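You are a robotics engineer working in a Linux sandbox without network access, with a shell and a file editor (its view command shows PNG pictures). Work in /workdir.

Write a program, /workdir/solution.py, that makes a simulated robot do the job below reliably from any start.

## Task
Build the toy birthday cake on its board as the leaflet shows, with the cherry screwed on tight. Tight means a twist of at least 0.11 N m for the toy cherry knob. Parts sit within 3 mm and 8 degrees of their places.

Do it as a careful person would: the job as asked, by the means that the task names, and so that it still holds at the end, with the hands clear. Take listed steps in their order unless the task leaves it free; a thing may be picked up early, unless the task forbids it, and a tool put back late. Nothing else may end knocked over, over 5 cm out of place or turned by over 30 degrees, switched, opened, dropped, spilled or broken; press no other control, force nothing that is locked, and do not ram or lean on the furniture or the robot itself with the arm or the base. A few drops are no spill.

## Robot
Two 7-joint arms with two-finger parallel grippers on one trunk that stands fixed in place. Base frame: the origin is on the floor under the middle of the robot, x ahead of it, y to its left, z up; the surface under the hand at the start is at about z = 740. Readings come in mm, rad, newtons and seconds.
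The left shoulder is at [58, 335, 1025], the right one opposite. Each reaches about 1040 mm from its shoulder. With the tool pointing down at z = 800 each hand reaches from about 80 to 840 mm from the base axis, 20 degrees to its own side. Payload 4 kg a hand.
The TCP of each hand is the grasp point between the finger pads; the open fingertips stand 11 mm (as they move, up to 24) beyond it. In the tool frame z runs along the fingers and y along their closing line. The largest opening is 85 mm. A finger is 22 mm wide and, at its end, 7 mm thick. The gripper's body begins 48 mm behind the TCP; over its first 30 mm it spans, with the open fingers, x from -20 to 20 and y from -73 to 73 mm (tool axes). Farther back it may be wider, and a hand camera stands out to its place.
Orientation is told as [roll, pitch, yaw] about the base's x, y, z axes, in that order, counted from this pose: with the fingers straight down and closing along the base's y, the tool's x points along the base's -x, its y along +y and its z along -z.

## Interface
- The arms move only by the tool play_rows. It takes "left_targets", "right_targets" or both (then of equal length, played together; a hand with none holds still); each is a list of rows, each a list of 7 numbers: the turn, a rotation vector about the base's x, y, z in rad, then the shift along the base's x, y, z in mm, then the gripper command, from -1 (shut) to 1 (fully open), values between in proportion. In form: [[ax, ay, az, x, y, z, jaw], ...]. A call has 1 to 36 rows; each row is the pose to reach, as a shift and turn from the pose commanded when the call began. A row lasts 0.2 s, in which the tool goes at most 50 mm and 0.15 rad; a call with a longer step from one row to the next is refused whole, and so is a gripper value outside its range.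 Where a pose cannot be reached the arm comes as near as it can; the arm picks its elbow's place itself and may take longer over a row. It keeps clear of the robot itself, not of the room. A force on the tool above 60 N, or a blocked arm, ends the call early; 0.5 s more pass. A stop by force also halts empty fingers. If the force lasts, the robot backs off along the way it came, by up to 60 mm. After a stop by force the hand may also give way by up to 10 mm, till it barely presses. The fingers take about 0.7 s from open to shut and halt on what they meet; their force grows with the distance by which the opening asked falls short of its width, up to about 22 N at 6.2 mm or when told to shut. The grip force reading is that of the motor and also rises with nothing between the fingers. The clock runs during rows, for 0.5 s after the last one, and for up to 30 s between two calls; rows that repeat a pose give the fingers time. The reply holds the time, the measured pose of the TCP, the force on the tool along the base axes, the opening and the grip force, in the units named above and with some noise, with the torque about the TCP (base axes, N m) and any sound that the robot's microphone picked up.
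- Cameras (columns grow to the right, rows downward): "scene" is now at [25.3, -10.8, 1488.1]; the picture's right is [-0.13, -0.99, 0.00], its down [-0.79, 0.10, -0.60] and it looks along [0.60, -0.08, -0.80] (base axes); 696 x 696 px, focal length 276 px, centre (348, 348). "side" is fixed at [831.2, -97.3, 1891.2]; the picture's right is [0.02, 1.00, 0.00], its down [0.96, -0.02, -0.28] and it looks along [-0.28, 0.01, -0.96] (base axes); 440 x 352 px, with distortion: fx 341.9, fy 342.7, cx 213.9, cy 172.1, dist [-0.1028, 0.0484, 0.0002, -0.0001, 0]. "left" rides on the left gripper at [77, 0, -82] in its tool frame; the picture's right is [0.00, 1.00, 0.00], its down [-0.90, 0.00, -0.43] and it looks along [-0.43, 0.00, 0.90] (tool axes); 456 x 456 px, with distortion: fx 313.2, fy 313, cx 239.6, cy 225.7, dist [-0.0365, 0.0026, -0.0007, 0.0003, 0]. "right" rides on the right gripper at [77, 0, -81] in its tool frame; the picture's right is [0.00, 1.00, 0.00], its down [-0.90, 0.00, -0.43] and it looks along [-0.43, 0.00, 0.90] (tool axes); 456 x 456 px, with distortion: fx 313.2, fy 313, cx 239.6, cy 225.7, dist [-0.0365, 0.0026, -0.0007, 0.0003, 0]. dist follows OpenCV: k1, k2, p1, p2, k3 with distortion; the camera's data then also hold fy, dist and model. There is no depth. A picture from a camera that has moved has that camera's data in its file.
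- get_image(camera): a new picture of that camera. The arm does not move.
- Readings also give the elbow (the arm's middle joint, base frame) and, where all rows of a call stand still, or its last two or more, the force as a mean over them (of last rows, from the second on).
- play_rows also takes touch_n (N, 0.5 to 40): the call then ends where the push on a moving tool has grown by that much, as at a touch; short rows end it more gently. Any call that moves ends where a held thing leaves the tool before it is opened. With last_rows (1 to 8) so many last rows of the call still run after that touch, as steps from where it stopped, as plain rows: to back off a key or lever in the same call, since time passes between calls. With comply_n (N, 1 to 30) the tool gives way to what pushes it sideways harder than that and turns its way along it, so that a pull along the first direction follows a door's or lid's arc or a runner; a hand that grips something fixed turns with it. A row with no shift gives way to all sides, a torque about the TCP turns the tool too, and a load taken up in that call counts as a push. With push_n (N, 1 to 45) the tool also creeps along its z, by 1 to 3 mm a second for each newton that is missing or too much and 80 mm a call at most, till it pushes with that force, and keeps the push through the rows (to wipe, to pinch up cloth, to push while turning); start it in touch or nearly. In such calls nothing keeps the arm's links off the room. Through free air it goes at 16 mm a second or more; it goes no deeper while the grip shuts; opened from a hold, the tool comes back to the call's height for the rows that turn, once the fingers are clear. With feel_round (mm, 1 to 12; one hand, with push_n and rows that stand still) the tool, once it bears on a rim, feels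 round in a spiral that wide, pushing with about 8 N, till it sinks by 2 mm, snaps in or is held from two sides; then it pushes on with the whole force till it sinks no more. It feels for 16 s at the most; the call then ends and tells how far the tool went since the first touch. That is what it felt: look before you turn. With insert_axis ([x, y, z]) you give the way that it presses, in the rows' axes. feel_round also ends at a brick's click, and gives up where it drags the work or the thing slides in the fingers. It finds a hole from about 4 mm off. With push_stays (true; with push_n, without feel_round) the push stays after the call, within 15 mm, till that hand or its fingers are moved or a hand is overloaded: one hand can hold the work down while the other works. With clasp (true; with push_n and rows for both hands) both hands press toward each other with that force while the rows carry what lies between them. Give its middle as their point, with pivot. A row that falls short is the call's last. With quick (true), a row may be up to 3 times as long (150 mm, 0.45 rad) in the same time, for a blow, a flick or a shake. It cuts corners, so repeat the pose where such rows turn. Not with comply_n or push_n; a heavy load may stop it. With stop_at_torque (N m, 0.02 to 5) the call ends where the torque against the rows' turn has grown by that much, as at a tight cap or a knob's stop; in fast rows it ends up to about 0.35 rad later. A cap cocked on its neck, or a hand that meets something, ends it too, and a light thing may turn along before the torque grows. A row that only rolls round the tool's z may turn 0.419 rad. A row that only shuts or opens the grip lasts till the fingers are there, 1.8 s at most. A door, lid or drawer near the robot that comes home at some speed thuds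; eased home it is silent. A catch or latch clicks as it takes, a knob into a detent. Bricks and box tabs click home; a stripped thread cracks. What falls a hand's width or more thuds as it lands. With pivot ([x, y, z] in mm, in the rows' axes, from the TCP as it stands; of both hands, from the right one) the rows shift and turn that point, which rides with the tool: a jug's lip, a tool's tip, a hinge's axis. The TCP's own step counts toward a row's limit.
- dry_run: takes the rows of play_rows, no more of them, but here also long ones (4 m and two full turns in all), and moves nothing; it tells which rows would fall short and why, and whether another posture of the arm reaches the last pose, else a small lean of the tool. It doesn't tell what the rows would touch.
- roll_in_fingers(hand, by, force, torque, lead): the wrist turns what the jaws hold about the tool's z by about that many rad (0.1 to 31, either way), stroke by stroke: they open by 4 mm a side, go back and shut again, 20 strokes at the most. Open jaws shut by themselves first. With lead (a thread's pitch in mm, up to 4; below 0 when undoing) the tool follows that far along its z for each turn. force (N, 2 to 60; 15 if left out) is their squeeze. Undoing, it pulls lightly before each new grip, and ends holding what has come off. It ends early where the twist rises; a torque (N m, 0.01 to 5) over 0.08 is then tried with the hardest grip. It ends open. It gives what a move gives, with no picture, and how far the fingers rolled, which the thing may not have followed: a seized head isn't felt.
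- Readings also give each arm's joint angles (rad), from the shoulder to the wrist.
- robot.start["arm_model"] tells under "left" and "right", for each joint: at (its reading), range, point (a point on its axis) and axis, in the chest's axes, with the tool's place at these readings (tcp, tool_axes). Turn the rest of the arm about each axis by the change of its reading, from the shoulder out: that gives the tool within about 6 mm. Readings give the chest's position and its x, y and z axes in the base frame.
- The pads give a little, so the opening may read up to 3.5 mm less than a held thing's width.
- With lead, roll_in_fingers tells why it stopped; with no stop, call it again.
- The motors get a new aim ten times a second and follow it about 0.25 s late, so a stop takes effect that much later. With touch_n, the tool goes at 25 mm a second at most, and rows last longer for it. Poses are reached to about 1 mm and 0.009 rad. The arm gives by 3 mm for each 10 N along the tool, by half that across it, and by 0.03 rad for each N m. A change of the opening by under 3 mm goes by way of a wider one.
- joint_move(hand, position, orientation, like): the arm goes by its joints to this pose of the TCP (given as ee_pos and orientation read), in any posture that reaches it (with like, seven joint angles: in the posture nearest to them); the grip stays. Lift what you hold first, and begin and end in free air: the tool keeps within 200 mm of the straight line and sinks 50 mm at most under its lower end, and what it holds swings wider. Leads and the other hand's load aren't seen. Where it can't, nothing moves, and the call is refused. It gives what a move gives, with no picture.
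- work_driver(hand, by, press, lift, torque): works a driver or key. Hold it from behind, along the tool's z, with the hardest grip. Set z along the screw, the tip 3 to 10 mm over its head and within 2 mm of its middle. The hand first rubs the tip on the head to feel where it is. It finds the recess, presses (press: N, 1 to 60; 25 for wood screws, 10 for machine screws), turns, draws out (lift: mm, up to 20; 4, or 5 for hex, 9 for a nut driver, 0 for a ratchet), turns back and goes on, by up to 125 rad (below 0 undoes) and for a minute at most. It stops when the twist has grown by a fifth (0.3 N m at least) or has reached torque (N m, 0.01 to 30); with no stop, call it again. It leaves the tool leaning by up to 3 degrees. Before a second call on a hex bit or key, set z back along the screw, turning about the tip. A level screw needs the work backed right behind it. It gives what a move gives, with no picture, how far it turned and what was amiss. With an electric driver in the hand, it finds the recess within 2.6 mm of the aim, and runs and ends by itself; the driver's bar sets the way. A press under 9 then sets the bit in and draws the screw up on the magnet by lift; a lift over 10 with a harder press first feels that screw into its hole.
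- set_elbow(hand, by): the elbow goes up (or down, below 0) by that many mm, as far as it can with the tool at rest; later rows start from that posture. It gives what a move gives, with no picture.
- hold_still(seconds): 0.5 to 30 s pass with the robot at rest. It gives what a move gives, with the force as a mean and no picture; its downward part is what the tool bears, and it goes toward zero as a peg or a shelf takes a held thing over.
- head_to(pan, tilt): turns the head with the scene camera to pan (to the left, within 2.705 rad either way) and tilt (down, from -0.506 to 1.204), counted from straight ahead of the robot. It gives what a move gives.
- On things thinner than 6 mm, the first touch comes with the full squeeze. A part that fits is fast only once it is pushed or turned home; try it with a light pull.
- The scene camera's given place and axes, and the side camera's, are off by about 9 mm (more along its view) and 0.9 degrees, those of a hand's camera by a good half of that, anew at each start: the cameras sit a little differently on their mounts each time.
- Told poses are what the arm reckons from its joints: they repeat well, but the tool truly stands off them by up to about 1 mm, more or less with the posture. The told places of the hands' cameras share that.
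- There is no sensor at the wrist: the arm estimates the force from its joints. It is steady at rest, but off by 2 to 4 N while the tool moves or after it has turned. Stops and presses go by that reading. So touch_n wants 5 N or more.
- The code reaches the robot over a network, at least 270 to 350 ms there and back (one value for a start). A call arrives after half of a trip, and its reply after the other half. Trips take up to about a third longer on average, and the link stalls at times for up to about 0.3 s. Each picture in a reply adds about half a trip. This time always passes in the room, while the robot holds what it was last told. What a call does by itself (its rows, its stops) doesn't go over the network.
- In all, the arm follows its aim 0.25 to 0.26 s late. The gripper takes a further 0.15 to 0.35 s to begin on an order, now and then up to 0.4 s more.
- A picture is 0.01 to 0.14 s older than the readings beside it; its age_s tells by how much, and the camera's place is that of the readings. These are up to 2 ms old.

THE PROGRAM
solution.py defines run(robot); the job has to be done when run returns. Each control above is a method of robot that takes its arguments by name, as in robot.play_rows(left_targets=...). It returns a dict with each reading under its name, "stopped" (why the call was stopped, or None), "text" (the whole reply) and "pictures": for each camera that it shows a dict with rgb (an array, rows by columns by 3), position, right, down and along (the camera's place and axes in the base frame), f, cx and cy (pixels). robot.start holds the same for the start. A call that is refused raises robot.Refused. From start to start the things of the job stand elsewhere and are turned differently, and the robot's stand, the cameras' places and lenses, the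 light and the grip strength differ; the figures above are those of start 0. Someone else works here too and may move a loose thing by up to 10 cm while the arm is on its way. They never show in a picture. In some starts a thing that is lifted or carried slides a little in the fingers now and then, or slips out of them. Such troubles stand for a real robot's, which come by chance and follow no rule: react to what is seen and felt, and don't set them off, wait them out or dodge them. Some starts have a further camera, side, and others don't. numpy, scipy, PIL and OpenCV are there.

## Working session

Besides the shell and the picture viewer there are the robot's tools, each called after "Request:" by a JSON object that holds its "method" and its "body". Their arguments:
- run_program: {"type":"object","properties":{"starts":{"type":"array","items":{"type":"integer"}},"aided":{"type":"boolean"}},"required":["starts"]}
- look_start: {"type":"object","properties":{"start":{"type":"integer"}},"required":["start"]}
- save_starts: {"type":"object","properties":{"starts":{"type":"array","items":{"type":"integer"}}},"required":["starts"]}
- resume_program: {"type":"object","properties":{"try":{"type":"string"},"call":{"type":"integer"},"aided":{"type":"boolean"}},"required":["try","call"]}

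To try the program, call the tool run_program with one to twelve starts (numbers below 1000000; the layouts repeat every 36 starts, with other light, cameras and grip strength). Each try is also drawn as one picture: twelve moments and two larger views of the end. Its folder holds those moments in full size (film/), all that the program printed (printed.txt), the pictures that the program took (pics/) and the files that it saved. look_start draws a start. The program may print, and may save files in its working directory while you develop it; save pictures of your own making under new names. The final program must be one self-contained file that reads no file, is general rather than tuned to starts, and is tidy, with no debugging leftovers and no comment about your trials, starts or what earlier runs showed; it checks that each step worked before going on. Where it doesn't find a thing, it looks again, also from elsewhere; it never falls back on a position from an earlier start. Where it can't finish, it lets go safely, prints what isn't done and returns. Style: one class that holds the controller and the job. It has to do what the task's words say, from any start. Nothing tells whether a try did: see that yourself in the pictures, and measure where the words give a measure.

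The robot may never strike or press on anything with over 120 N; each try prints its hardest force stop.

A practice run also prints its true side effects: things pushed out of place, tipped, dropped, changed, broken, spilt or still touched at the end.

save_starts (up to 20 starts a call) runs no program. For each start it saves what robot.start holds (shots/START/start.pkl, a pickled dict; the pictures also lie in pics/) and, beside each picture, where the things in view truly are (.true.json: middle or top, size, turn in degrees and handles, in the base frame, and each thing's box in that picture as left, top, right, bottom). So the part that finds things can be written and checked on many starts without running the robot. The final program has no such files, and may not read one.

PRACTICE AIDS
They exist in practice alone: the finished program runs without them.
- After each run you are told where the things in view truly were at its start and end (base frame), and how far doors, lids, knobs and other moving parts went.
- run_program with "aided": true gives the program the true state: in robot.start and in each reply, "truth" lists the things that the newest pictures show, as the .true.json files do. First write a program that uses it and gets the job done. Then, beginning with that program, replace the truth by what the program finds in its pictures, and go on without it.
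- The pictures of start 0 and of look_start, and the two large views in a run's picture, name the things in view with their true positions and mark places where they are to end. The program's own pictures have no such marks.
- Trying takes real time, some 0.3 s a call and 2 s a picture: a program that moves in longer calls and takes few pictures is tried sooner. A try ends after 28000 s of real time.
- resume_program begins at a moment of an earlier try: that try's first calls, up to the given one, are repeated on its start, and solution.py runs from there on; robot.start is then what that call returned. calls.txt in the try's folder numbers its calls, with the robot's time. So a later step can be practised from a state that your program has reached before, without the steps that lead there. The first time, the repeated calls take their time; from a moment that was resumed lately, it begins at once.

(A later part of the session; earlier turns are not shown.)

```bash
cd /workdir && sed -n 330,502p src/b_vision.py && cat src/c_plan.py
```

```text
        around = grown(inside, int(2 + 4 * scale)) & ~grown(inside, int(1 + 2 * scale))
        shares.append([image[mask].sum() / max((mask & ~view.hand).sum(), 1) for image, mask in (
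            (table, inside), (table, around), (view.colours[kind.colour], inside),
            (colour_of(view, kind, lean_of(T) < 30 * DEG), inside))])
    if shares:
        found.empty, clear, own, coloured = np.average(shares, 0, found.weights)
        if lean_of(T) < 150 * DEG:
            coloured = min(coloured, 5 * own)
        if kind.shape is CANDLE:
            coloured, clear = 4 * coloured, 1
        found.likeness = found.support * (1 - found.empty) * min(1, coloured / 0.6) ** 0.4
        found.belief = found.likeness * min(1, clear / 0.35)
    return found


def resting_doubt(kind, T):
    if lean_of(T) > 45 * DEG and kind.shape is not SLICE:
        return doubts(3, 3, 1.5, 3, 3, 4)
    return doubts(3, 3, 1 if kind.shape is CANDLE else 0.15, 0, 0, 4 * (kind.step > 0))


def blobs(view, mask, table, least, most):
    """(pixel, radius in pixels) of a mask's round spots whose radii lie between so many mm."""
    room = cv2.distanceTransform(mask.astype(np.uint8), cv2.DIST_L2, 5)
    smooth = cv2.GaussianBlur(room, (0, 0), 2)
    peaks = np.argwhere((smooth == ndimage.maximum_filter(smooth, 7)) & (room > 2))[:, ::-1]
    spots = []
    for pixel in peaks[np.argsort(-read(room, peaks))]:
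        if all(norm(pixel - other) > 1.2 * radius for other, radius in spots):
            spots.append((pixel, read(room, pixel)))
    return [(pixel, radius) for pixel, radius in spots
            if least < radius / scale_at(view, at_height(view, pixel, table + 15)) < most]


def candidates(view, kind, table, others, lying):
    """Sightings in one view that may be parts of this kind, apart from the things known."""
    unknown = ~view.hand & ~grown(covered_by(view, others), 2)
    coloured = colour_of(view, kind, not lying) * unknown
    rests = [raised(T, table) for T in (kind.rests if lying else kind.rests[:1])]
    if kind.shape is CANDLE:
        spots = blobs(view, grown(ndimage.uniform_filter(coloured * 1.0, 3) > 0.3, 5), table, 1, 22)
        rests[0] = raised(rests[0], RACK_FLOOR)
    else:
        girth = min(kind.radius, 26)
        spots = blobs(view, ~grown(~grown(~view.colours["table"] & unknown, 4), 4), table,
                      0.55 * girth, 1.35 * girth + 6)
    for (pixel, radius), rest in product(spots, rests):
        spot = at_height(view, pixel, middle_of(kind, rest)[2])
        steepness = unit(view.camera[:3, 3] - spot)[2]
        if (WORK_X[0] < spot[0] < WORK_X[1] and abs(spot[1]) < WORK_Y and steepness > 0.45
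                and read(coloured, pixel + lattice((0.7, 0.7), 0.1) * radius).mean() > 0.05):
            period = kind.step if lean_of(rest) < 45 * DEG else 2 * np.pi
            turned = [spin(yaw) @ rest for yaw in np.arange(0, period + 1e-3, 7.5 * DEG)]
            reach = 24 if kind.shape is CANDLE else 6 + kind.height / 8 + kind.radius / 8
            _, T = max((slid(view, kind.shape, nudged(T, spot - middle_of(kind, T)), reach)
                        for T in turned), key=first)
            found = sighting([view], kind, T, resting_doubt(kind, T), others)
            if found.seen > 0.5 and found.belief > 0.2:
                yield found


def coincide(a, b):
    way = middle_of(a.kind, a.pose) - middle_of(b.kind, b.pose)
    return norm(way[:2]) < 8 + min(a.kind.radius, 20) + min(b.kind.radius, 20)


def find_parts(views, names, table, others, lying):
    """A sighting, or None, for each name: together, the reading of the views that is most believed."""
    sightings = []
    for name in dict.fromkeys(names):
        kind, tried = KINDS[name], []
        singles = [found for view in views
                   for found in candidates(view, kind, table, others, lying or kind.shape is BERRY)]
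        for T in (found.pose for found in sorted(singles, key=lambda found: -found.belief)):
            if all(abs(apply(T, kind.cloud) - apply(A, kind.cloud)).max() > 3 for A in tried):
                tried.append(T)
                sightings.append(sighting(views, kind, T, resting_doubt(kind, T), others))
    spots = []
    for found in sorted(sightings, key=lambda found: -found.belief):
        spot = next((spot for spot in spots if coincide(found, spot[0])), [])
        spots += [] if spot else [spot]
        spot.append(found)
    nothing = Record(belief=DOUBTFUL)
    choices = [[next((found for found in spot if found.kind is KINDS[name]), nothing)
                for spot in spots + [[]] * len(names)] for name in names]
    _, columns = linear_sum_assignment([[-found.belief ** 2 for found in row] for row in choices])
    return [None if row[k] is nothing else row[k] for row, k in zip(choices, columns)]


def unexplained(view, things):
    """A copy of a view in which the edges of the things known are faded."""
    drawn = np.zeros(view.edges.shape, bool)
    for shape, T in things:
        points, ways, _ = thinned(outline(view, shape, T, things), 5000)
        columns, rows = np.round(project(view, points)).astype(int).T
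        drawn[ways, rows, columns] = True
    drawn = ndimage.maximum_filter(drawn, (3, 7, 7), mode="wrap")
    return Record(**{**vars(view), "edges": view.edges * np.where(drawn, np.float32(0.25), 1)})


def attitudes(kind, step):
    """Turns, about a step apart, over the ways in which a part may have come to lie."""
    for lean in np.arange(0, (91 if kind.shape is SLICE else 127) * DEG, step):
        for way in np.linspace(0, 2 * np.pi, int(2 * np.pi * np.sin(lean) / step) + 1, endpoint=False):
            for yaw in np.arange(0, kind.step or DEG, step):
                yield spin(way) @ pose(turn=(0, lean, 0)) @ spin(yaw)


def tumbled_poses(views, kind, centre, shifts, step):
    """A few poses, shifted so from a centre, in which a part best suits all the views together."""
    spots = centre + shifts
    colour = np.mean([read(np.minimum(4 * ndimage.uniform_filter(colour_of(view, kind, False), 11), 1),
                           project(view, spots)) for view in views], 0)
    spots, weights = spots[colour > 0.45], np.sqrt(colour[colour > 0.45])
    if not len(spots):
        return []
    tables, matches, chosen = [], [], []
    for view in views:
        depths = (np.r_[[centre], spots] - view.camera[:3, 3]) @ view.camera[:3, 2]
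        zooms, zoom = np.unique(np.round(depths[0] / depths[1:] * 16) / 16, return_inverse=True)
        pixels = np.clip(2 * np.round(project(view, spots) / 2), 0, view.size - 1).astype(int)
        cells, cell = np.unique(np.c_[pixels @ (1, view.size[0]), zoom], axis=0, return_inverse=True)
        tables.append((view, zooms[:, None, None], cells, cell.ravel()))
    for turned in attitudes(kind, step):
        T, fits = nudged(turned, centre - middle_of(kind, turned)), 0
        for view, zooms, cells, cell in tables:
            points, ways, shares = thinned(outline(view, kind.shape, T, held=True), 70)
            offsets = np.round(zooms * (project(view, points) - project(view, centre))).astype(int)
            at = offsets @ (1, view.size[0]) + ways * view.hand.size
            fits = fits + (view.edges.take(cells[:, :1] + at[cells[:, 1]], mode="clip") @ shares)[cell]
        best = np.argmax(fits * weights)
        matches.append((fits[best] * weights[best], spots[best], nudged(T, spots[best] - centre)))
    for _, spot, T in sorted(matches, key=first, reverse=True):
        if len(chosen) < 24 and sum(norm(spot - other) < 20 for other, _ in chosen) < 8:
            chosen.append((spot, T))
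    return [T for _, T in chosen]


def find_tumbled(views, kind, centre, table, others):
    """The best sighting, or None, of a part that may lie at any height and in any attitude."""
    fresh, best = [unexplained(view, others) for view in views], None
    for shifts, step in ((lattice((140, 140, 54), 3), 18 * DEG), (lattice((12, 12, 16), 2), 11.25 * DEG)):
        for T in tumbled_poses(fresh, kind, centre, shifts, step):
            T = T @ TURNED_OVER if kind.shape is SLICE and upside_down(views, kind, T) else T
            found = sighting(views, kind, T, doubts(3, 3, 3, 6, 6, 6), others, (5, 4, 3, 3, 2, 2))
            possible = apply(found.pose, kind.cloud)[:, 2].min() > table - 5 and all(
                norm(middle_of(kind, A - found.pose)) > (25 if shape is SLICE else 7)
                for shape, A in others if shape is kind.shape)
            shown = found.seen > 0.5 and len(found.views) > 1
            if possible and shown and (not best or found.likeness > best.likeness):
                best = found
        if not best or best.likeness > CERTAIN:
            break
        centre = middle_of(kind, best.pose)
    return best


def upside_down(views, kind, T):
    """Whether a slice's pink icing, or its cream stripe, shows its top where this pose has its foot."""
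    foot = np.split(SLICE[0].corners, 2)[0]
    sides, normals = (foot + np.roll(foot, -1, 0)) / 2, SLICE[0].normals[:-2]
    marks, images = sides + STRIPE * UP, [view.tone[..., 2] / 4 for view in views]
    if kind.colour == "pink":
        marks = np.r_[sides + (TIER - 4) * UP, circle(14, TIER, 6)]
        normals, images = np.r_[normals, [UP] * 6], [view.colours["pink"] - view.colours["yellow"] for view in views]
    lead = T[2, 2] / 2
    for (view, image), (sign, way) in product(zip(views, images), ((1, T), (-1, T @ TURNED_OVER))):
        points = apply(way, marks)
        facing = (normals @ way[:3, :3].T * unit(view.camera[:3, 3] - points)).sum(1)
        pixels = project(view, points[facing * scale_at(view, T[:3, 3]) > 0.5])
        lead += sign * read(image, pixels[in_frame(view, pixels)]).sum()
    upside_down.last = np.round(lead, 1)  # dbg
    return lead < 0


# ---------------------------------------------------------------- the room

def clutter_of(views, table, known, candles):
    """Points on whatever else stands on the table, and the spots where the table is bare.

    Such things are taken to rise from their near edge as steeply as the leaflet does.
    """
    xs, ys = np.arange(350, 1100, 10), np.arange(-750, 751, 10)
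    cells = np.stack(np.meshgrid(xs, ys, [table], indexing="ij"), -1)[:, :, 0]
    bare, covered = np.zeros((2, len(xs), len(ys)), bool)
    for view in views:
        pixels = project(view, cells)
        other = ~view.colours["table"]
        bare |= in_sight(view, pixels) & ~read(grown(other, 3), pixels)
        covered |= in_sight(view, pixels) & read(other & ~grown(covered_by(view, known), 6), pixels)
    covered = ndimage.binary_opening(covered & ~bare, np.ones((3, 3)))
    run = np.zeros(covered.shape)
    for k in range(1, len(xs)):
        run[k] = (run[k - 1] + 10) * (covered[k] | ((run[k - 1] > 60) & ~bare[k]))
    heights = np.minimum(260, 1.75 * run)
    for T in candles:
        rack = norm(cells[..., :2] - T[:2, 3], axis=2) < 75
        heights[rack] = RACK_TOP * (heights[rack] > 0)
    lowest = ndimage.minimum_filter(heights, 3)
    points = [cells[(heights >= z) & (lowest < z + 10)] + z * UP for z in range(10, 261, 10)]
    return np.concatenate(points), cells[bare]


def near(points, spot, reach):
    return points[(abs(points[:, :2] - spot[:2]) < reach).all(1)]


# ---------------------------------------------------------------- paths and grasps

def glide(hand, A, B, step, turn=0.13):
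    """Poses from A to B in steps of at most so much, turning the way that the wrist allows."""
    leans = [unit(np.cross(T[:3, 2], UP)) * lean_of(T @ DOWNWARD) for T in (A, B)]
    yaws = [yaw_of(pose(turn=-lean) @ T @ DOWNWARD) for lean, T in zip(leans, (A, B))]
    joints = posture(hand, B) - posture(hand, A)
    swing = -SIDE[hand] * (joints[0] + joints[6] + joints[4] * np.cos(posture(hand, B)[5]))
    swing += wrap(yaws[1] - yaws[0] - swing)
    shift, lean = (B - A)[:3, 3], leans[1] - leans[0]
    count = int(max(norm(shift) / step, np.hypot(swing, 1.3 * norm(lean)) / turn)) + 1
    return [pose(A[:3, 3] + s * shift, leans[0] + s * lean) @ spin(yaws[0] + s * swing) @ DOWNWARD
            for s in np.arange(1, count + 1) / count]


def steps_between(A, B):
    """Poses after A and up to B, no farther apart than a row allows."""
    shift, turn = (B - A)[:3, 3], turn_between(A, B)
    count = int(max(norm(shift) / 42, norm(turn) / 0.145)) + 1
    return [nudged(A, shift * k / count, turn * k / count) for k in range(1, count + 1)]


def approach_of(T):
    """The way out of a grasp: upward, but within the plane of the pads."""
    return unit(UP - T[2, 1] * T[:3, 1])


def effort(hand, T, gap, lift, obstacles):
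    """What speaks against working at a tool pose: the arm's strain, its lean and want of room."""
    cost = strain(hand, T)
    if cost < np.inf:
        cost = (cost + strain(hand, raised(T, lift))) / 2 + (lean_of(T @ DOWNWARD) / (35 * DEG)) ** 2
    if cost < np.inf:
        floor = min(hand_bottom(T, gap), pad_bottom(T, gap)) - 1
        room = hand_clearance(T, gap, obstacles[obstacles[:, 2] > floor])
        cost += (max(9 - room, 0) / 4) ** 2 + 30 * (room < 0)
    return cost


def pad_bottom(T, gap):
    corners = [(x, y, fingertip(gap) - 4.6) for x in (-6.4, 6.4) for y in (-gap / 2 - 7, gap / 2 + 7)]
    return apply(T, corners)[:, 2].min() - 4.6


def grasps(kind, T, table, obstacles, placing):
    """The ways in which either hand can hold a part that has this pose, each with its cost."""
    obstacles, ways = near(obstacles, T[:3, 3], 230), []
    for (number, grip), tilt in product(enumerate(kind.grips), np.arange(-150, 151, 7.5) * DEG):
        if placing and not (grip.places and abs(tilt) < kind.most_tilt):
            continue
        middle = (0, 0, grip.height + 6.4 * (abs(np.cos(tilt)) + abs(np.sin(tilt))) + 4.6)
        gap = grip.width + (LET_GO if placing else ROUND_PART)
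        for yaw in np.arange(90, 450, 180 if grip.flat else 15) * DEG:
            tool = T @ grip.frame @ tool_pose(middle, yaw, tilt) @ pose((0, 0, 11 - fingertip(grip.width)))
            if tool[2, 2] > -0.45 or abs(tool[2, 1]) > (0.55 if grip.flat else 0.2):
                continue
            tool = nudged(tool, approach_of(tool) * max(table + 1.5 - pad_bottom(tool, grip.width), 0))
            for hand in SIDE:
                cost = effort(hand, tool, gap, kind.entry + 20 if placing else 50, obstacles)
                if cost < np.inf and hand_bottom(tool, gap) > table + 4:
                    alike = round(yaw / DEG) % round(kind.step / DEG or 1)
                    ways.append(Record(hand=hand, grip=grip, tool=tool, key=(hand, number, tilt, alike),
                                       cost=cost + grip.cost + 5 * abs(tool[2, 1]),
                                       roll=posture(hand, tool)[6]))
    return ways


def cheapest(takings, settings):
    """(cost, taking) of the best pair of grasps that hold the part in the same way."""
    by_key = {}
    for setting in settings:
        by_key.setdefault(setting.key, []).append(setting)
    return min(((a.cost + b.cost + 0.15 * abs(a.roll - b.roll), a)
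                for a in takings for b in by_key.get(a.key, ())), key=first, default=(np.inf, None))


def leaflet():
    """The parts in the leaflet's order, each with its seat on the board and the part it goes onto."""
    parts = []

    def add(name, seat, host=None):
        parts.append(Record(name=name, kind=KINDS[name], seat=seat, host=host,
                            pose=None, last_seen=None, reviewed=False, misses=[], felt_amiss=False, placed=False))
        return parts[-1]

    for name, slots in (("chocolate slice", SLOTS[0::2]), ("pink slice", SLOTS[1::2])):
        for slot in slots:
            add(name, slot)
    core, level = add("core", pose(BOARD_TOP * UP)), BOARD_TOP + TIER
    for name in ("sponge disc", "jam disc", "cream disc", "sponge disc", "icing disc", "cherry"):
        level += add(name, pose(level * UP), core).kind.height
    for name, slots in (("berry", SLOTS[0::2]), ("candle", SLOTS[1::2])):
        for slot in slots:
            add(name, raised(slot, TIER - PIN))
    return parts
```

```bash
cd /workdir && sed -n 1,370p src/d_job.py
```

```text
# ---------------------------------------------------------------- the job

class CakeBuilder:
    """Finds the parts and sets them into the cake one by one, checking each."""

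    def __init__(self, robot):
        self.robot = robot
        self.reading = robot.start
        self.aim = {hand: self.tool(hand) for hand in SIDE}
        self.opening = dict.fromkeys(SIDE, FULL_GAP)
        self.table = 740.0
        self.fix, self.tint = {}, {}
        self.board = self.hold = self.working = None
        self.clutter = self.bare = np.zeros((0, 3))
        self.parts = leaflet()

    def run(self):
        try:
            self.survey()
            while self.next_part():
                self.install(self.next_part())
        except (RuntimeError, self.robot.Refused) as trouble:
            print("Stopped:", trouble)
        self.withdraw()
        missing = ", ".join(part.name for part in self.parts if not part.placed)
        print("Not done: " + missing if missing else "The cake is built and the cherry is tight.")

    def withdraw(self):
        """Sets down whatever is held and takes the hands clear."""
        try:
            if self.hold:
                self.put_aside()
            self.change_hands(None)
        except (RuntimeError, self.robot.Refused) as trouble:
            print("Could not take the hands clear:", trouble)

    # ------------------------------------------------------------ moving

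    def tool(self, hand):
        turn = Rotation.from_euler("xyz", self.reading[hand + "_orientation"]).as_rotvec()
        return pose(self.reading[hand + "_ee_pos"], turn) @ DOWNWARD

    def gap(self, hand):
        return self.reading[hand + "_finger_gap"]

    def play(self, hand, path, touching=False, **options):
        """Leads the tool through these poses. False if it was stopped or fell short."""
        jaw = float(np.clip(2 * self.opening[hand] / FULL_GAP - 1, -1, 1))
        path = [T for A, B in zip([self.aim[hand]] + path, path) for T in steps_between(A, B)]
        while path:
            start, rows = self.aim[hand], []
            while path and len(rows) < 36 and (not rows or norm(rows[-1][:3]) < 2.6):
                aim, path = path[0], path[1:]
                rows.append(np.r_[turn_between(start, aim), (aim - start)[:3, 3], jaw].tolist())
            self.reading = self.robot.play_rows(**{hand + "_targets": rows}, **options)
            self.aim[hand], tool = aim, self.tool(hand)
            dbg_move(self, hand, len(rows), options)  # dbg
            if self.reading["stopped"] or "out of reach" in self.reading["text"]:
                self.aim[hand] = tool
                return False
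        if not touching:
            # Rows count from the pose last commanded, which the readings tell only with some scatter.
            off = (tool - aim)[:3, 3]
            trust = 0.35 if norm(off) < 1.4 else 0.9
            self.aim[hand] = nudged(aim, trust * off, trust * turn_between(aim, tool))
        return True

    def move(self, hand, T, step=15, **options):
        return self.play(hand, glide(hand, self.aim[hand], T, step), **options)

    def set_jaws(self, hand, opening):
        self.opening[hand] = opening
        self.play(hand, [self.aim[hand]] * 2, touching=True)

    def swing(self, hand, T):
        """Moves by the joints, into the posture with the elbow up."""
        angles = Rotation.from_matrix((T @ DOWNWARD)[:3, :3]).as_euler("xyz")
        self.reading = self.robot.joint_move(hand=hand, position=T[:3, 3].tolist(),
                                             orientation=angles.tolist(), like=posture(hand, T).tolist())
        self.aim[hand] = self.tool(hand)
        log("  swing", hand, T[:3, 3], (self.tool(hand) - T)[:3, 3], self.reading["stopped"])  # dbg

    def aloft(self, hand, T, height):
        """T, raised to at least that height over the table."""
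        return within_reach(hand, raised(T, max(self.table + height - T[2, 3], 0)))

    def room_at(self, T, gap, obstacles):
        """How far the hand, and what it holds, stay from the obstacles."""
        obstacles = near(obstacles, T[:3, 3], 250)
        room = hand_clearance(T, gap, obstacles)
        if self.hold:
            load = apply(T @ self.hold.pose, self.hold.part.kind.cloud)
            low, high = load.min(0), load.max(0)
            below = near(obstacles, (low + high) / 2, (high - low)[:2] / 2 + 20)
            room = min(room, low[2] - below[:, 2].max(initial=self.table + 70) - 5)
        return room

    def route(self, hand, T):
        """A level path, high enough to clear everything, from over the tool to over T."""
        A, obstacles, routes = self.aim[hand], self.obstacles(), []
        lowest = max(min(A[2, 3], T[2, 3]) - self.table, 100 if self.hold else 150)
        for height in np.arange(lowest, max(lowest + 1, 340), 20):
            start, end = self.aloft(hand, A, height), self.aloft(hand, T, height)
            straight = [start] + glide(hand, start, end, 30)
            for bow in (0, min(apart(A, T) / 4, 90)):
                path = [within_reach(hand, nudged(P, (-bow * np.sin(np.pi * k / (len(straight) - 1)), 0, 0)))
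                        for k, P in enumerate(straight)]
                routes.append((min(self.room_at(P, self.gap(hand), obstacles) for P in path), path))
                if routes[-1][0] > 20:
                    return path
        return max(routes, key=first)[1]

    def travel(self, hand, T, opening=None):
        """Goes up, across and down to T. The jaws take the opening at the top of the way."""
        self.change_hands(hand)
        if self.hold and apart(T, self.aim[hand]) < 20 and norm(turn_between(T, self.aim[hand])) < 0.2:
            self.play(hand, glide(hand, self.aim[hand], T, 10) + [T])
            return
        path = self.route(hand, T)
        arrived = self.play(hand, glide(hand, self.aim[hand], path[0], 25) + path)
        astray = wrap(self.reading[hand + "_joint angles"] - posture(hand, path[-1]))
        if self.hold and not self.still_held():
            return
        if not arrived or abs(astray).max() > 0.8:
            log("  astray", arrived, astray.round(2).tolist())  # dbg
            self.move(hand, self.aloft(hand, self.aim[hand], 280), 25)
            self.swing(hand, self.aloft(hand, T, 280))
        if opening is not None:
            self.opening[hand] = opening
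        self.play(hand, glide(hand, self.aim[hand], T, 20) + [T] * (1 if opening is None else 3))

    def change_hands(self, hand):
        """Lets this hand be the only one over the table."""
        if self.working not in (None, hand):
            self.travel(self.working, PARKED[self.working])
        self.working = hand

    # ------------------------------------------------------------ looking

    def picture(self, hand):
        return dbg_view(self, hand)  # dbg
        return view_of(self.robot.get_image(camera=hand)["pictures"][hand], self.gap(hand))

    def look(self, hand):
        view = paint(mount(self.picture(hand), self.fix[hand]), self.tint[hand])
        if self.hold:
            view.hand |= grown(silhouette(view, self.hold.part.kind.shape, view.tool @ self.hold.pose), 3)
        return view

    def look_from(self, hand, T):
        self.travel(hand, within_reach(hand, T), None if self.hold else FULL_GAP)
        return self.look(hand) if hand in self.tint else self.picture(hand)

    def known(self, *but):
        """(shape, pose) of the board and of the parts whose places are known."""
        things = [(PLATE[:1], self.board)]
        if self.hold:
            self.hold.part.pose = self.tool(self.hold.hand) @ self.hold.pose
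        return things + [(part.kind.shape, part.pose) for part in self.parts
                         if part.pose is not None and not any(part is other for other in but)]

    def obstacles(self, but=None):
        but = self.hold.part if self.hold else but
        clouds = [apply(part.pose, part.kind.cloud) for part in self.parts
                  if part.pose is not None and part is not but]
        return np.concatenate(clouds + [self.clutter, apply(self.board, BOARD_CLOUD)])

    def spot_board(self, pan):
        """The board's place, roughly, from the head: a wooden round with a bluish ring."""
        self.reading = self.robot.head_to(pan=pan, tilt=0.9)
        view = view_of(self.robot.get_image(camera="scene")["pictures"]["scene"])
        warmth = np.log((view.rgb[..., 0] + 8) / (view.rgb[..., 2] + 8))
        spots = lattice((280, 450, 0), 4) + (620, 0, self.table + BOARD_TOP)
        inner, ring, outer, beyond = (read(warmth, project(view, spots[:, None] + circle(radius, 0, 24)))
                                      for radius in (62, 82.5, 102, 135))
        fits = np.clip(np.minimum(inner, outer) - ring, -0.3, 0.3) + np.clip(outer - beyond, -0.3, 0.3)
        return spin(30 * DEG, spots[fits.sum(1).argmax()] - BOARD_TOP * UP)

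    def settle_camera(self, hand):
        """Learns from the board how a hand's camera sits and how it renders colours."""
        for pan in (0.3, -0.3, None):
            top, away = apply(self.board, BOARD_TOP * UP), bearing(hand, self.board[:3, 3])
            views = [self.look_from(hand, viewpoint(top, distance, away + yaw * DEG, tilt * DEG))
                     for distance, yaw, tilt in ((270, -60, 15), (330, 180, -25), (270, 60, 15))]
            found = calibrate([views[1], views[0], views[2]], self.board)
            log("calibrated", hand, found.support, found.board[:3, 3], yaw_of(found.board) / DEG, found.fix[:3, 3])  # dbg
            if found.support > 0.45:
                self.fix[hand], self.board, self.table = found.fix, found.board, found.board[2, 3]
                self.tint[hand] = table_tint(views, self.board)
                return [paint(view, self.tint[hand]) for view in views]
            if pan is not None:
                self.change_hands(None)
                self.board = self.spot_board(pan)
        raise RuntimeError("the board was not found")

    def scan(self, hand, shift=0):
        """Views of a hand's half of the table."""
        for x, y, yaw, tilt, distance in SCAN:
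            target = np.array([x, SIDE[hand] * (y + shift) + 0.6 * self.board[1, 3], self.table])
            yield self.look_from(hand, viewpoint(target, distance, SIDE[hand] * yaw * DEG, tilt * DEG))

    def survey(self):
        for hand in SIDE:
            self.swing(hand, PARKED[hand])
        self.board = self.spot_board(0)
        views = []
        for hand in SIDE:
            views += self.settle_camera(hand)
            views += self.scan(hand)
        self.recognise(views, lying=False)
        self.clutter, self.bare = clutter_of(
            views, self.table, self.known(), [T for shape, T in self.known() if shape is CANDLE])
        dbg_state(self)  # dbg

    def recognise(self, views, lying=True):
        """Looks in these views for all the parts whose places are not known."""
        lost = [part for part in self.parts if part.pose is None]
        for part, found in zip(lost, find_parts(views, [part.name for part in lost],
                                                self.table, self.known(), lying)):
            part.pose = found and found.pose
            log("  found", part.name, *([round(found.belief, 2), len(found.views), part.pose[:3, 3], round(lean_of(part.pose) / DEG)] if found else ["NONE"]))  # dbg

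    def lose(self, part):
        log("  LOST", part.name, part.pose[:3, 3])  # dbg
        part.last_seen, part.pose, part.placed = part.pose[:3, 3], None, False

    def overlook(self, spot, distance, turns):
        """Views of a spot from above, one from each side given in turns."""
        hand, views = "left" if spot[1] > 0 else "right", []
        if self.working and (self.hold or SIDE[self.working] * spot[1] > -100):
            hand = self.working
        for turn in turns:
            ways = [viewpoint(spot, distance, bearing(hand, spot) + np.pi + turn, tilt * DEG)
                    for tilt in (0, -10, -25, -40)]
            views.append(self.look_from(hand, min(ways, key=lambda T: max(apart(T, within_reach(hand, T)), 40))))
        return views

    def missed_in(self, views, but=None):
        """Gives up for lost the loose parts in whose places these views show the bare table."""
        missed = []
        for part in self.parts:
            if part.pose is not None and not part.placed and part is not but:
                found = sighting(views, part.kind, part.pose, FIXED, self.known(part), (2,))
                if found.seen > 0.7 and found.empty > 0.6:
                    self.lose(part)
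                    missed.append(part)
        return missed

    def review(self, spot, part):
        """Looks afresh at what lies round a spot. Gives (how sure, pose or None) for one lost part."""
        spot = np.r_[spot[:2], self.table + 55]
        views = self.overlook(spot, 320, (-1.5, 0, 1.5))
        self.missed_in(views)
        kind, ranked = part.kind, [(DOUBTFUL, None)]
        if part is self.next_part() and not part.felt_amiss:
            home = self.home_sighting(views, part)
            ranked.append((1.3 * home.likeness, home.pose))
        if max(ranked, key=first)[0] < CERTAIN:
            self.recognise(views)
        if part.pose is not None:
            ranked.append((1.1 * sighting(views, kind, part.pose, FIXED, self.known(part), (2,)).likeness, part.pose))
        if max(ranked, key=first)[0] < CERTAIN:
            found = find_tumbled(views, kind, spot, self.table, self.known(part) + [(PLATE + PEGS, self.board)])
            ranked += [(found.likeness, found.pose)] if found and found.likeness > 0.45 else []
        (sureness, T), part.pose = max(ranked, key=first), None
        if T is not None and kind.shape is SLICE and upside_down(views, kind, T):
            T = T @ TURNED_OVER
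        log("  NOTE review", views[0].name, *["%.2f %s lean %d |" % (f, T[:3, 3].round(1), lean_of(T) / DEG) for f, T in ranked[1:]], T is not None and int(lean_of(T) / DEG))  # dbg
        [dbg_draw(view, "review", part, T, (kind.shape, T)) for view in views if T is not None]  # dbg
        dbg_guard()  # dbg
        return sureness, T

    def leads(self, part, shift):
        """The spots at which a lost part may be: where it was, what a scan shows, and the board."""
        if part.last_seen is not None:
            yield part.last_seen
        for hand in sorted(SIDE, key=lambda hand: hand != self.working):
            self.recognise(list(self.scan(hand, shift)))
            if part.pose is not None:
                spot, part.pose = part.pose[:3, 3], None
                yield spot
        yield self.board[:3, 3]

    def search(self, part):
        best = (0, None)
        for shift in (-70, 70):
            for spot in self.leads(part, shift):
                best = max(best, self.review(spot, part), key=first)
                if best[0] > CERTAIN - 0.1:
                    break
            if best[0] > SURE:
                break
        part.pose, part.reviewed = best[1], True
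        if part.pose is None:
            raise RuntimeError(f"a {part.name} was not found")

    def confirm(self, part, view):
        """Checks the loose parts in a view. True if this one, and all round it, are where they were."""
        missed = self.missed_in([view], part)
        if missed:
            missed[0].pose = self.review(missed[0].last_seen, missed[0])[1]
            return False
        others = self.known(part)
        found = max((sighting([view], part.kind, T, resting_doubt(part.kind, T), others, (5, 4, 3, 2, 2))
                     for T in (part.pose, slid(view, part.kind.shape, part.pose, 10, others)[1])),
                    key=lambda found: found.support)
        log("  confirm", view.name, "sup %.2f bel %.2f seen %.2f" % (found.support, found.belief, found.seen), (found.pose - part.pose)[:3, 3])  # dbg
        dbg_draw(view, "confirm", part, part.pose, (part.kind.shape, found.pose))  # dbg
        if found.support * (1 - found.empty) < (DOUBTFUL if part.reviewed else SURE):
            self.lose(part)
            return False
        part.pose, part.reviewed = found.pose, False
        return True

    def cake(self):
        """The pegs and the slices on the board as one shape, and the things that may hide it."""
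        slices = [part for part in self.parts if part.placed and part.kind.shape is SLICE]
        return sum((slice_shape(part.seat) for part in slices), PEGS), self.known(*slices)[1:]

    def board_in(self, view):
        """The board's pose as a view shows it, or None if it has been moved away."""
        marks, others = self.cake()
        same, shifted = (fit([view], PLATE + marks, T, doubts(0.5, 0.5, 0.15, 0, 0, 0.1), others, (3, 3, 2, 2))
                         for T in (self.board, slid(view, PLATE + marks, self.board, 12, others)[1]))
        log("  board", view.name, *["sup %.2f seen %.2f %s" % (f.support, f.seen, (f.pose - self.board)[:3, 3].round(1)) for f in (same, shifted)])  # dbg
        found = shifted if shifted.support > same.support + 0.1 else same
        if found.support < DOUBTFUL or apart(found.pose, self.board) > 3:
            return None
        self.board = nudged(self.board, (0.3, 0.3, 0) * (found.pose - self.board)[:3, 3])
        return found.pose

    def refind_board(self):
        """Finds the board anew, with all that is built on it."""
        views, marks = self.overlook(self.board[:3, 3], 360, (-1, 1)), self.cake()[0]
        loose = doubts(3, 3, 0.1, 0, 0, 2)
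        T = fit(views, PLATE, slid(views[0], PLATE[:1], self.board, 130)[1], doubts(3, 3, 0.1, 0, 0, 0)).pose
        same, moved = (fit(views, PLATE + marks, guess, loose) for guess in (self.board, turned_to(views, T, marks)))
        found = moved if moved.support > same.support + 0.02 else same
        log("  NOTE board", *["%.2f %s %.1f" % (f.support, f.pose[:3, 3].round(1), yaw_of(f.pose) / DEG) for f in (same, moved)])  # dbg
        if found.support > DOUBTFUL:
            for part in self.parts:
                if part.placed:
                    part.pose = found.pose @ inv(self.board) @ part.pose
            self.board = found.pose

    # ------------------------------------------------------------ taking a part

    def next_part(self):
        return next((part for part in self.parts if not part.placed), None)

    def install(self, part):
        log("=====", part.name, self.reading["clock"])  # dbg
        dbg_state(self)  # dbg
        for _ in range(12):
            if part.pose is None:
                self.search(part)
            if self.at_home(part):
                part.placed = self.make_fast(part)
                if part.placed:
                    return
                self.lose(part)
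                self.refind_board()
                continue
            taking, stopover = self.plan(part)
            if not self.take(part, taking):
                continue
            if stopover is not None:
                self.put_aside(stopover)
```

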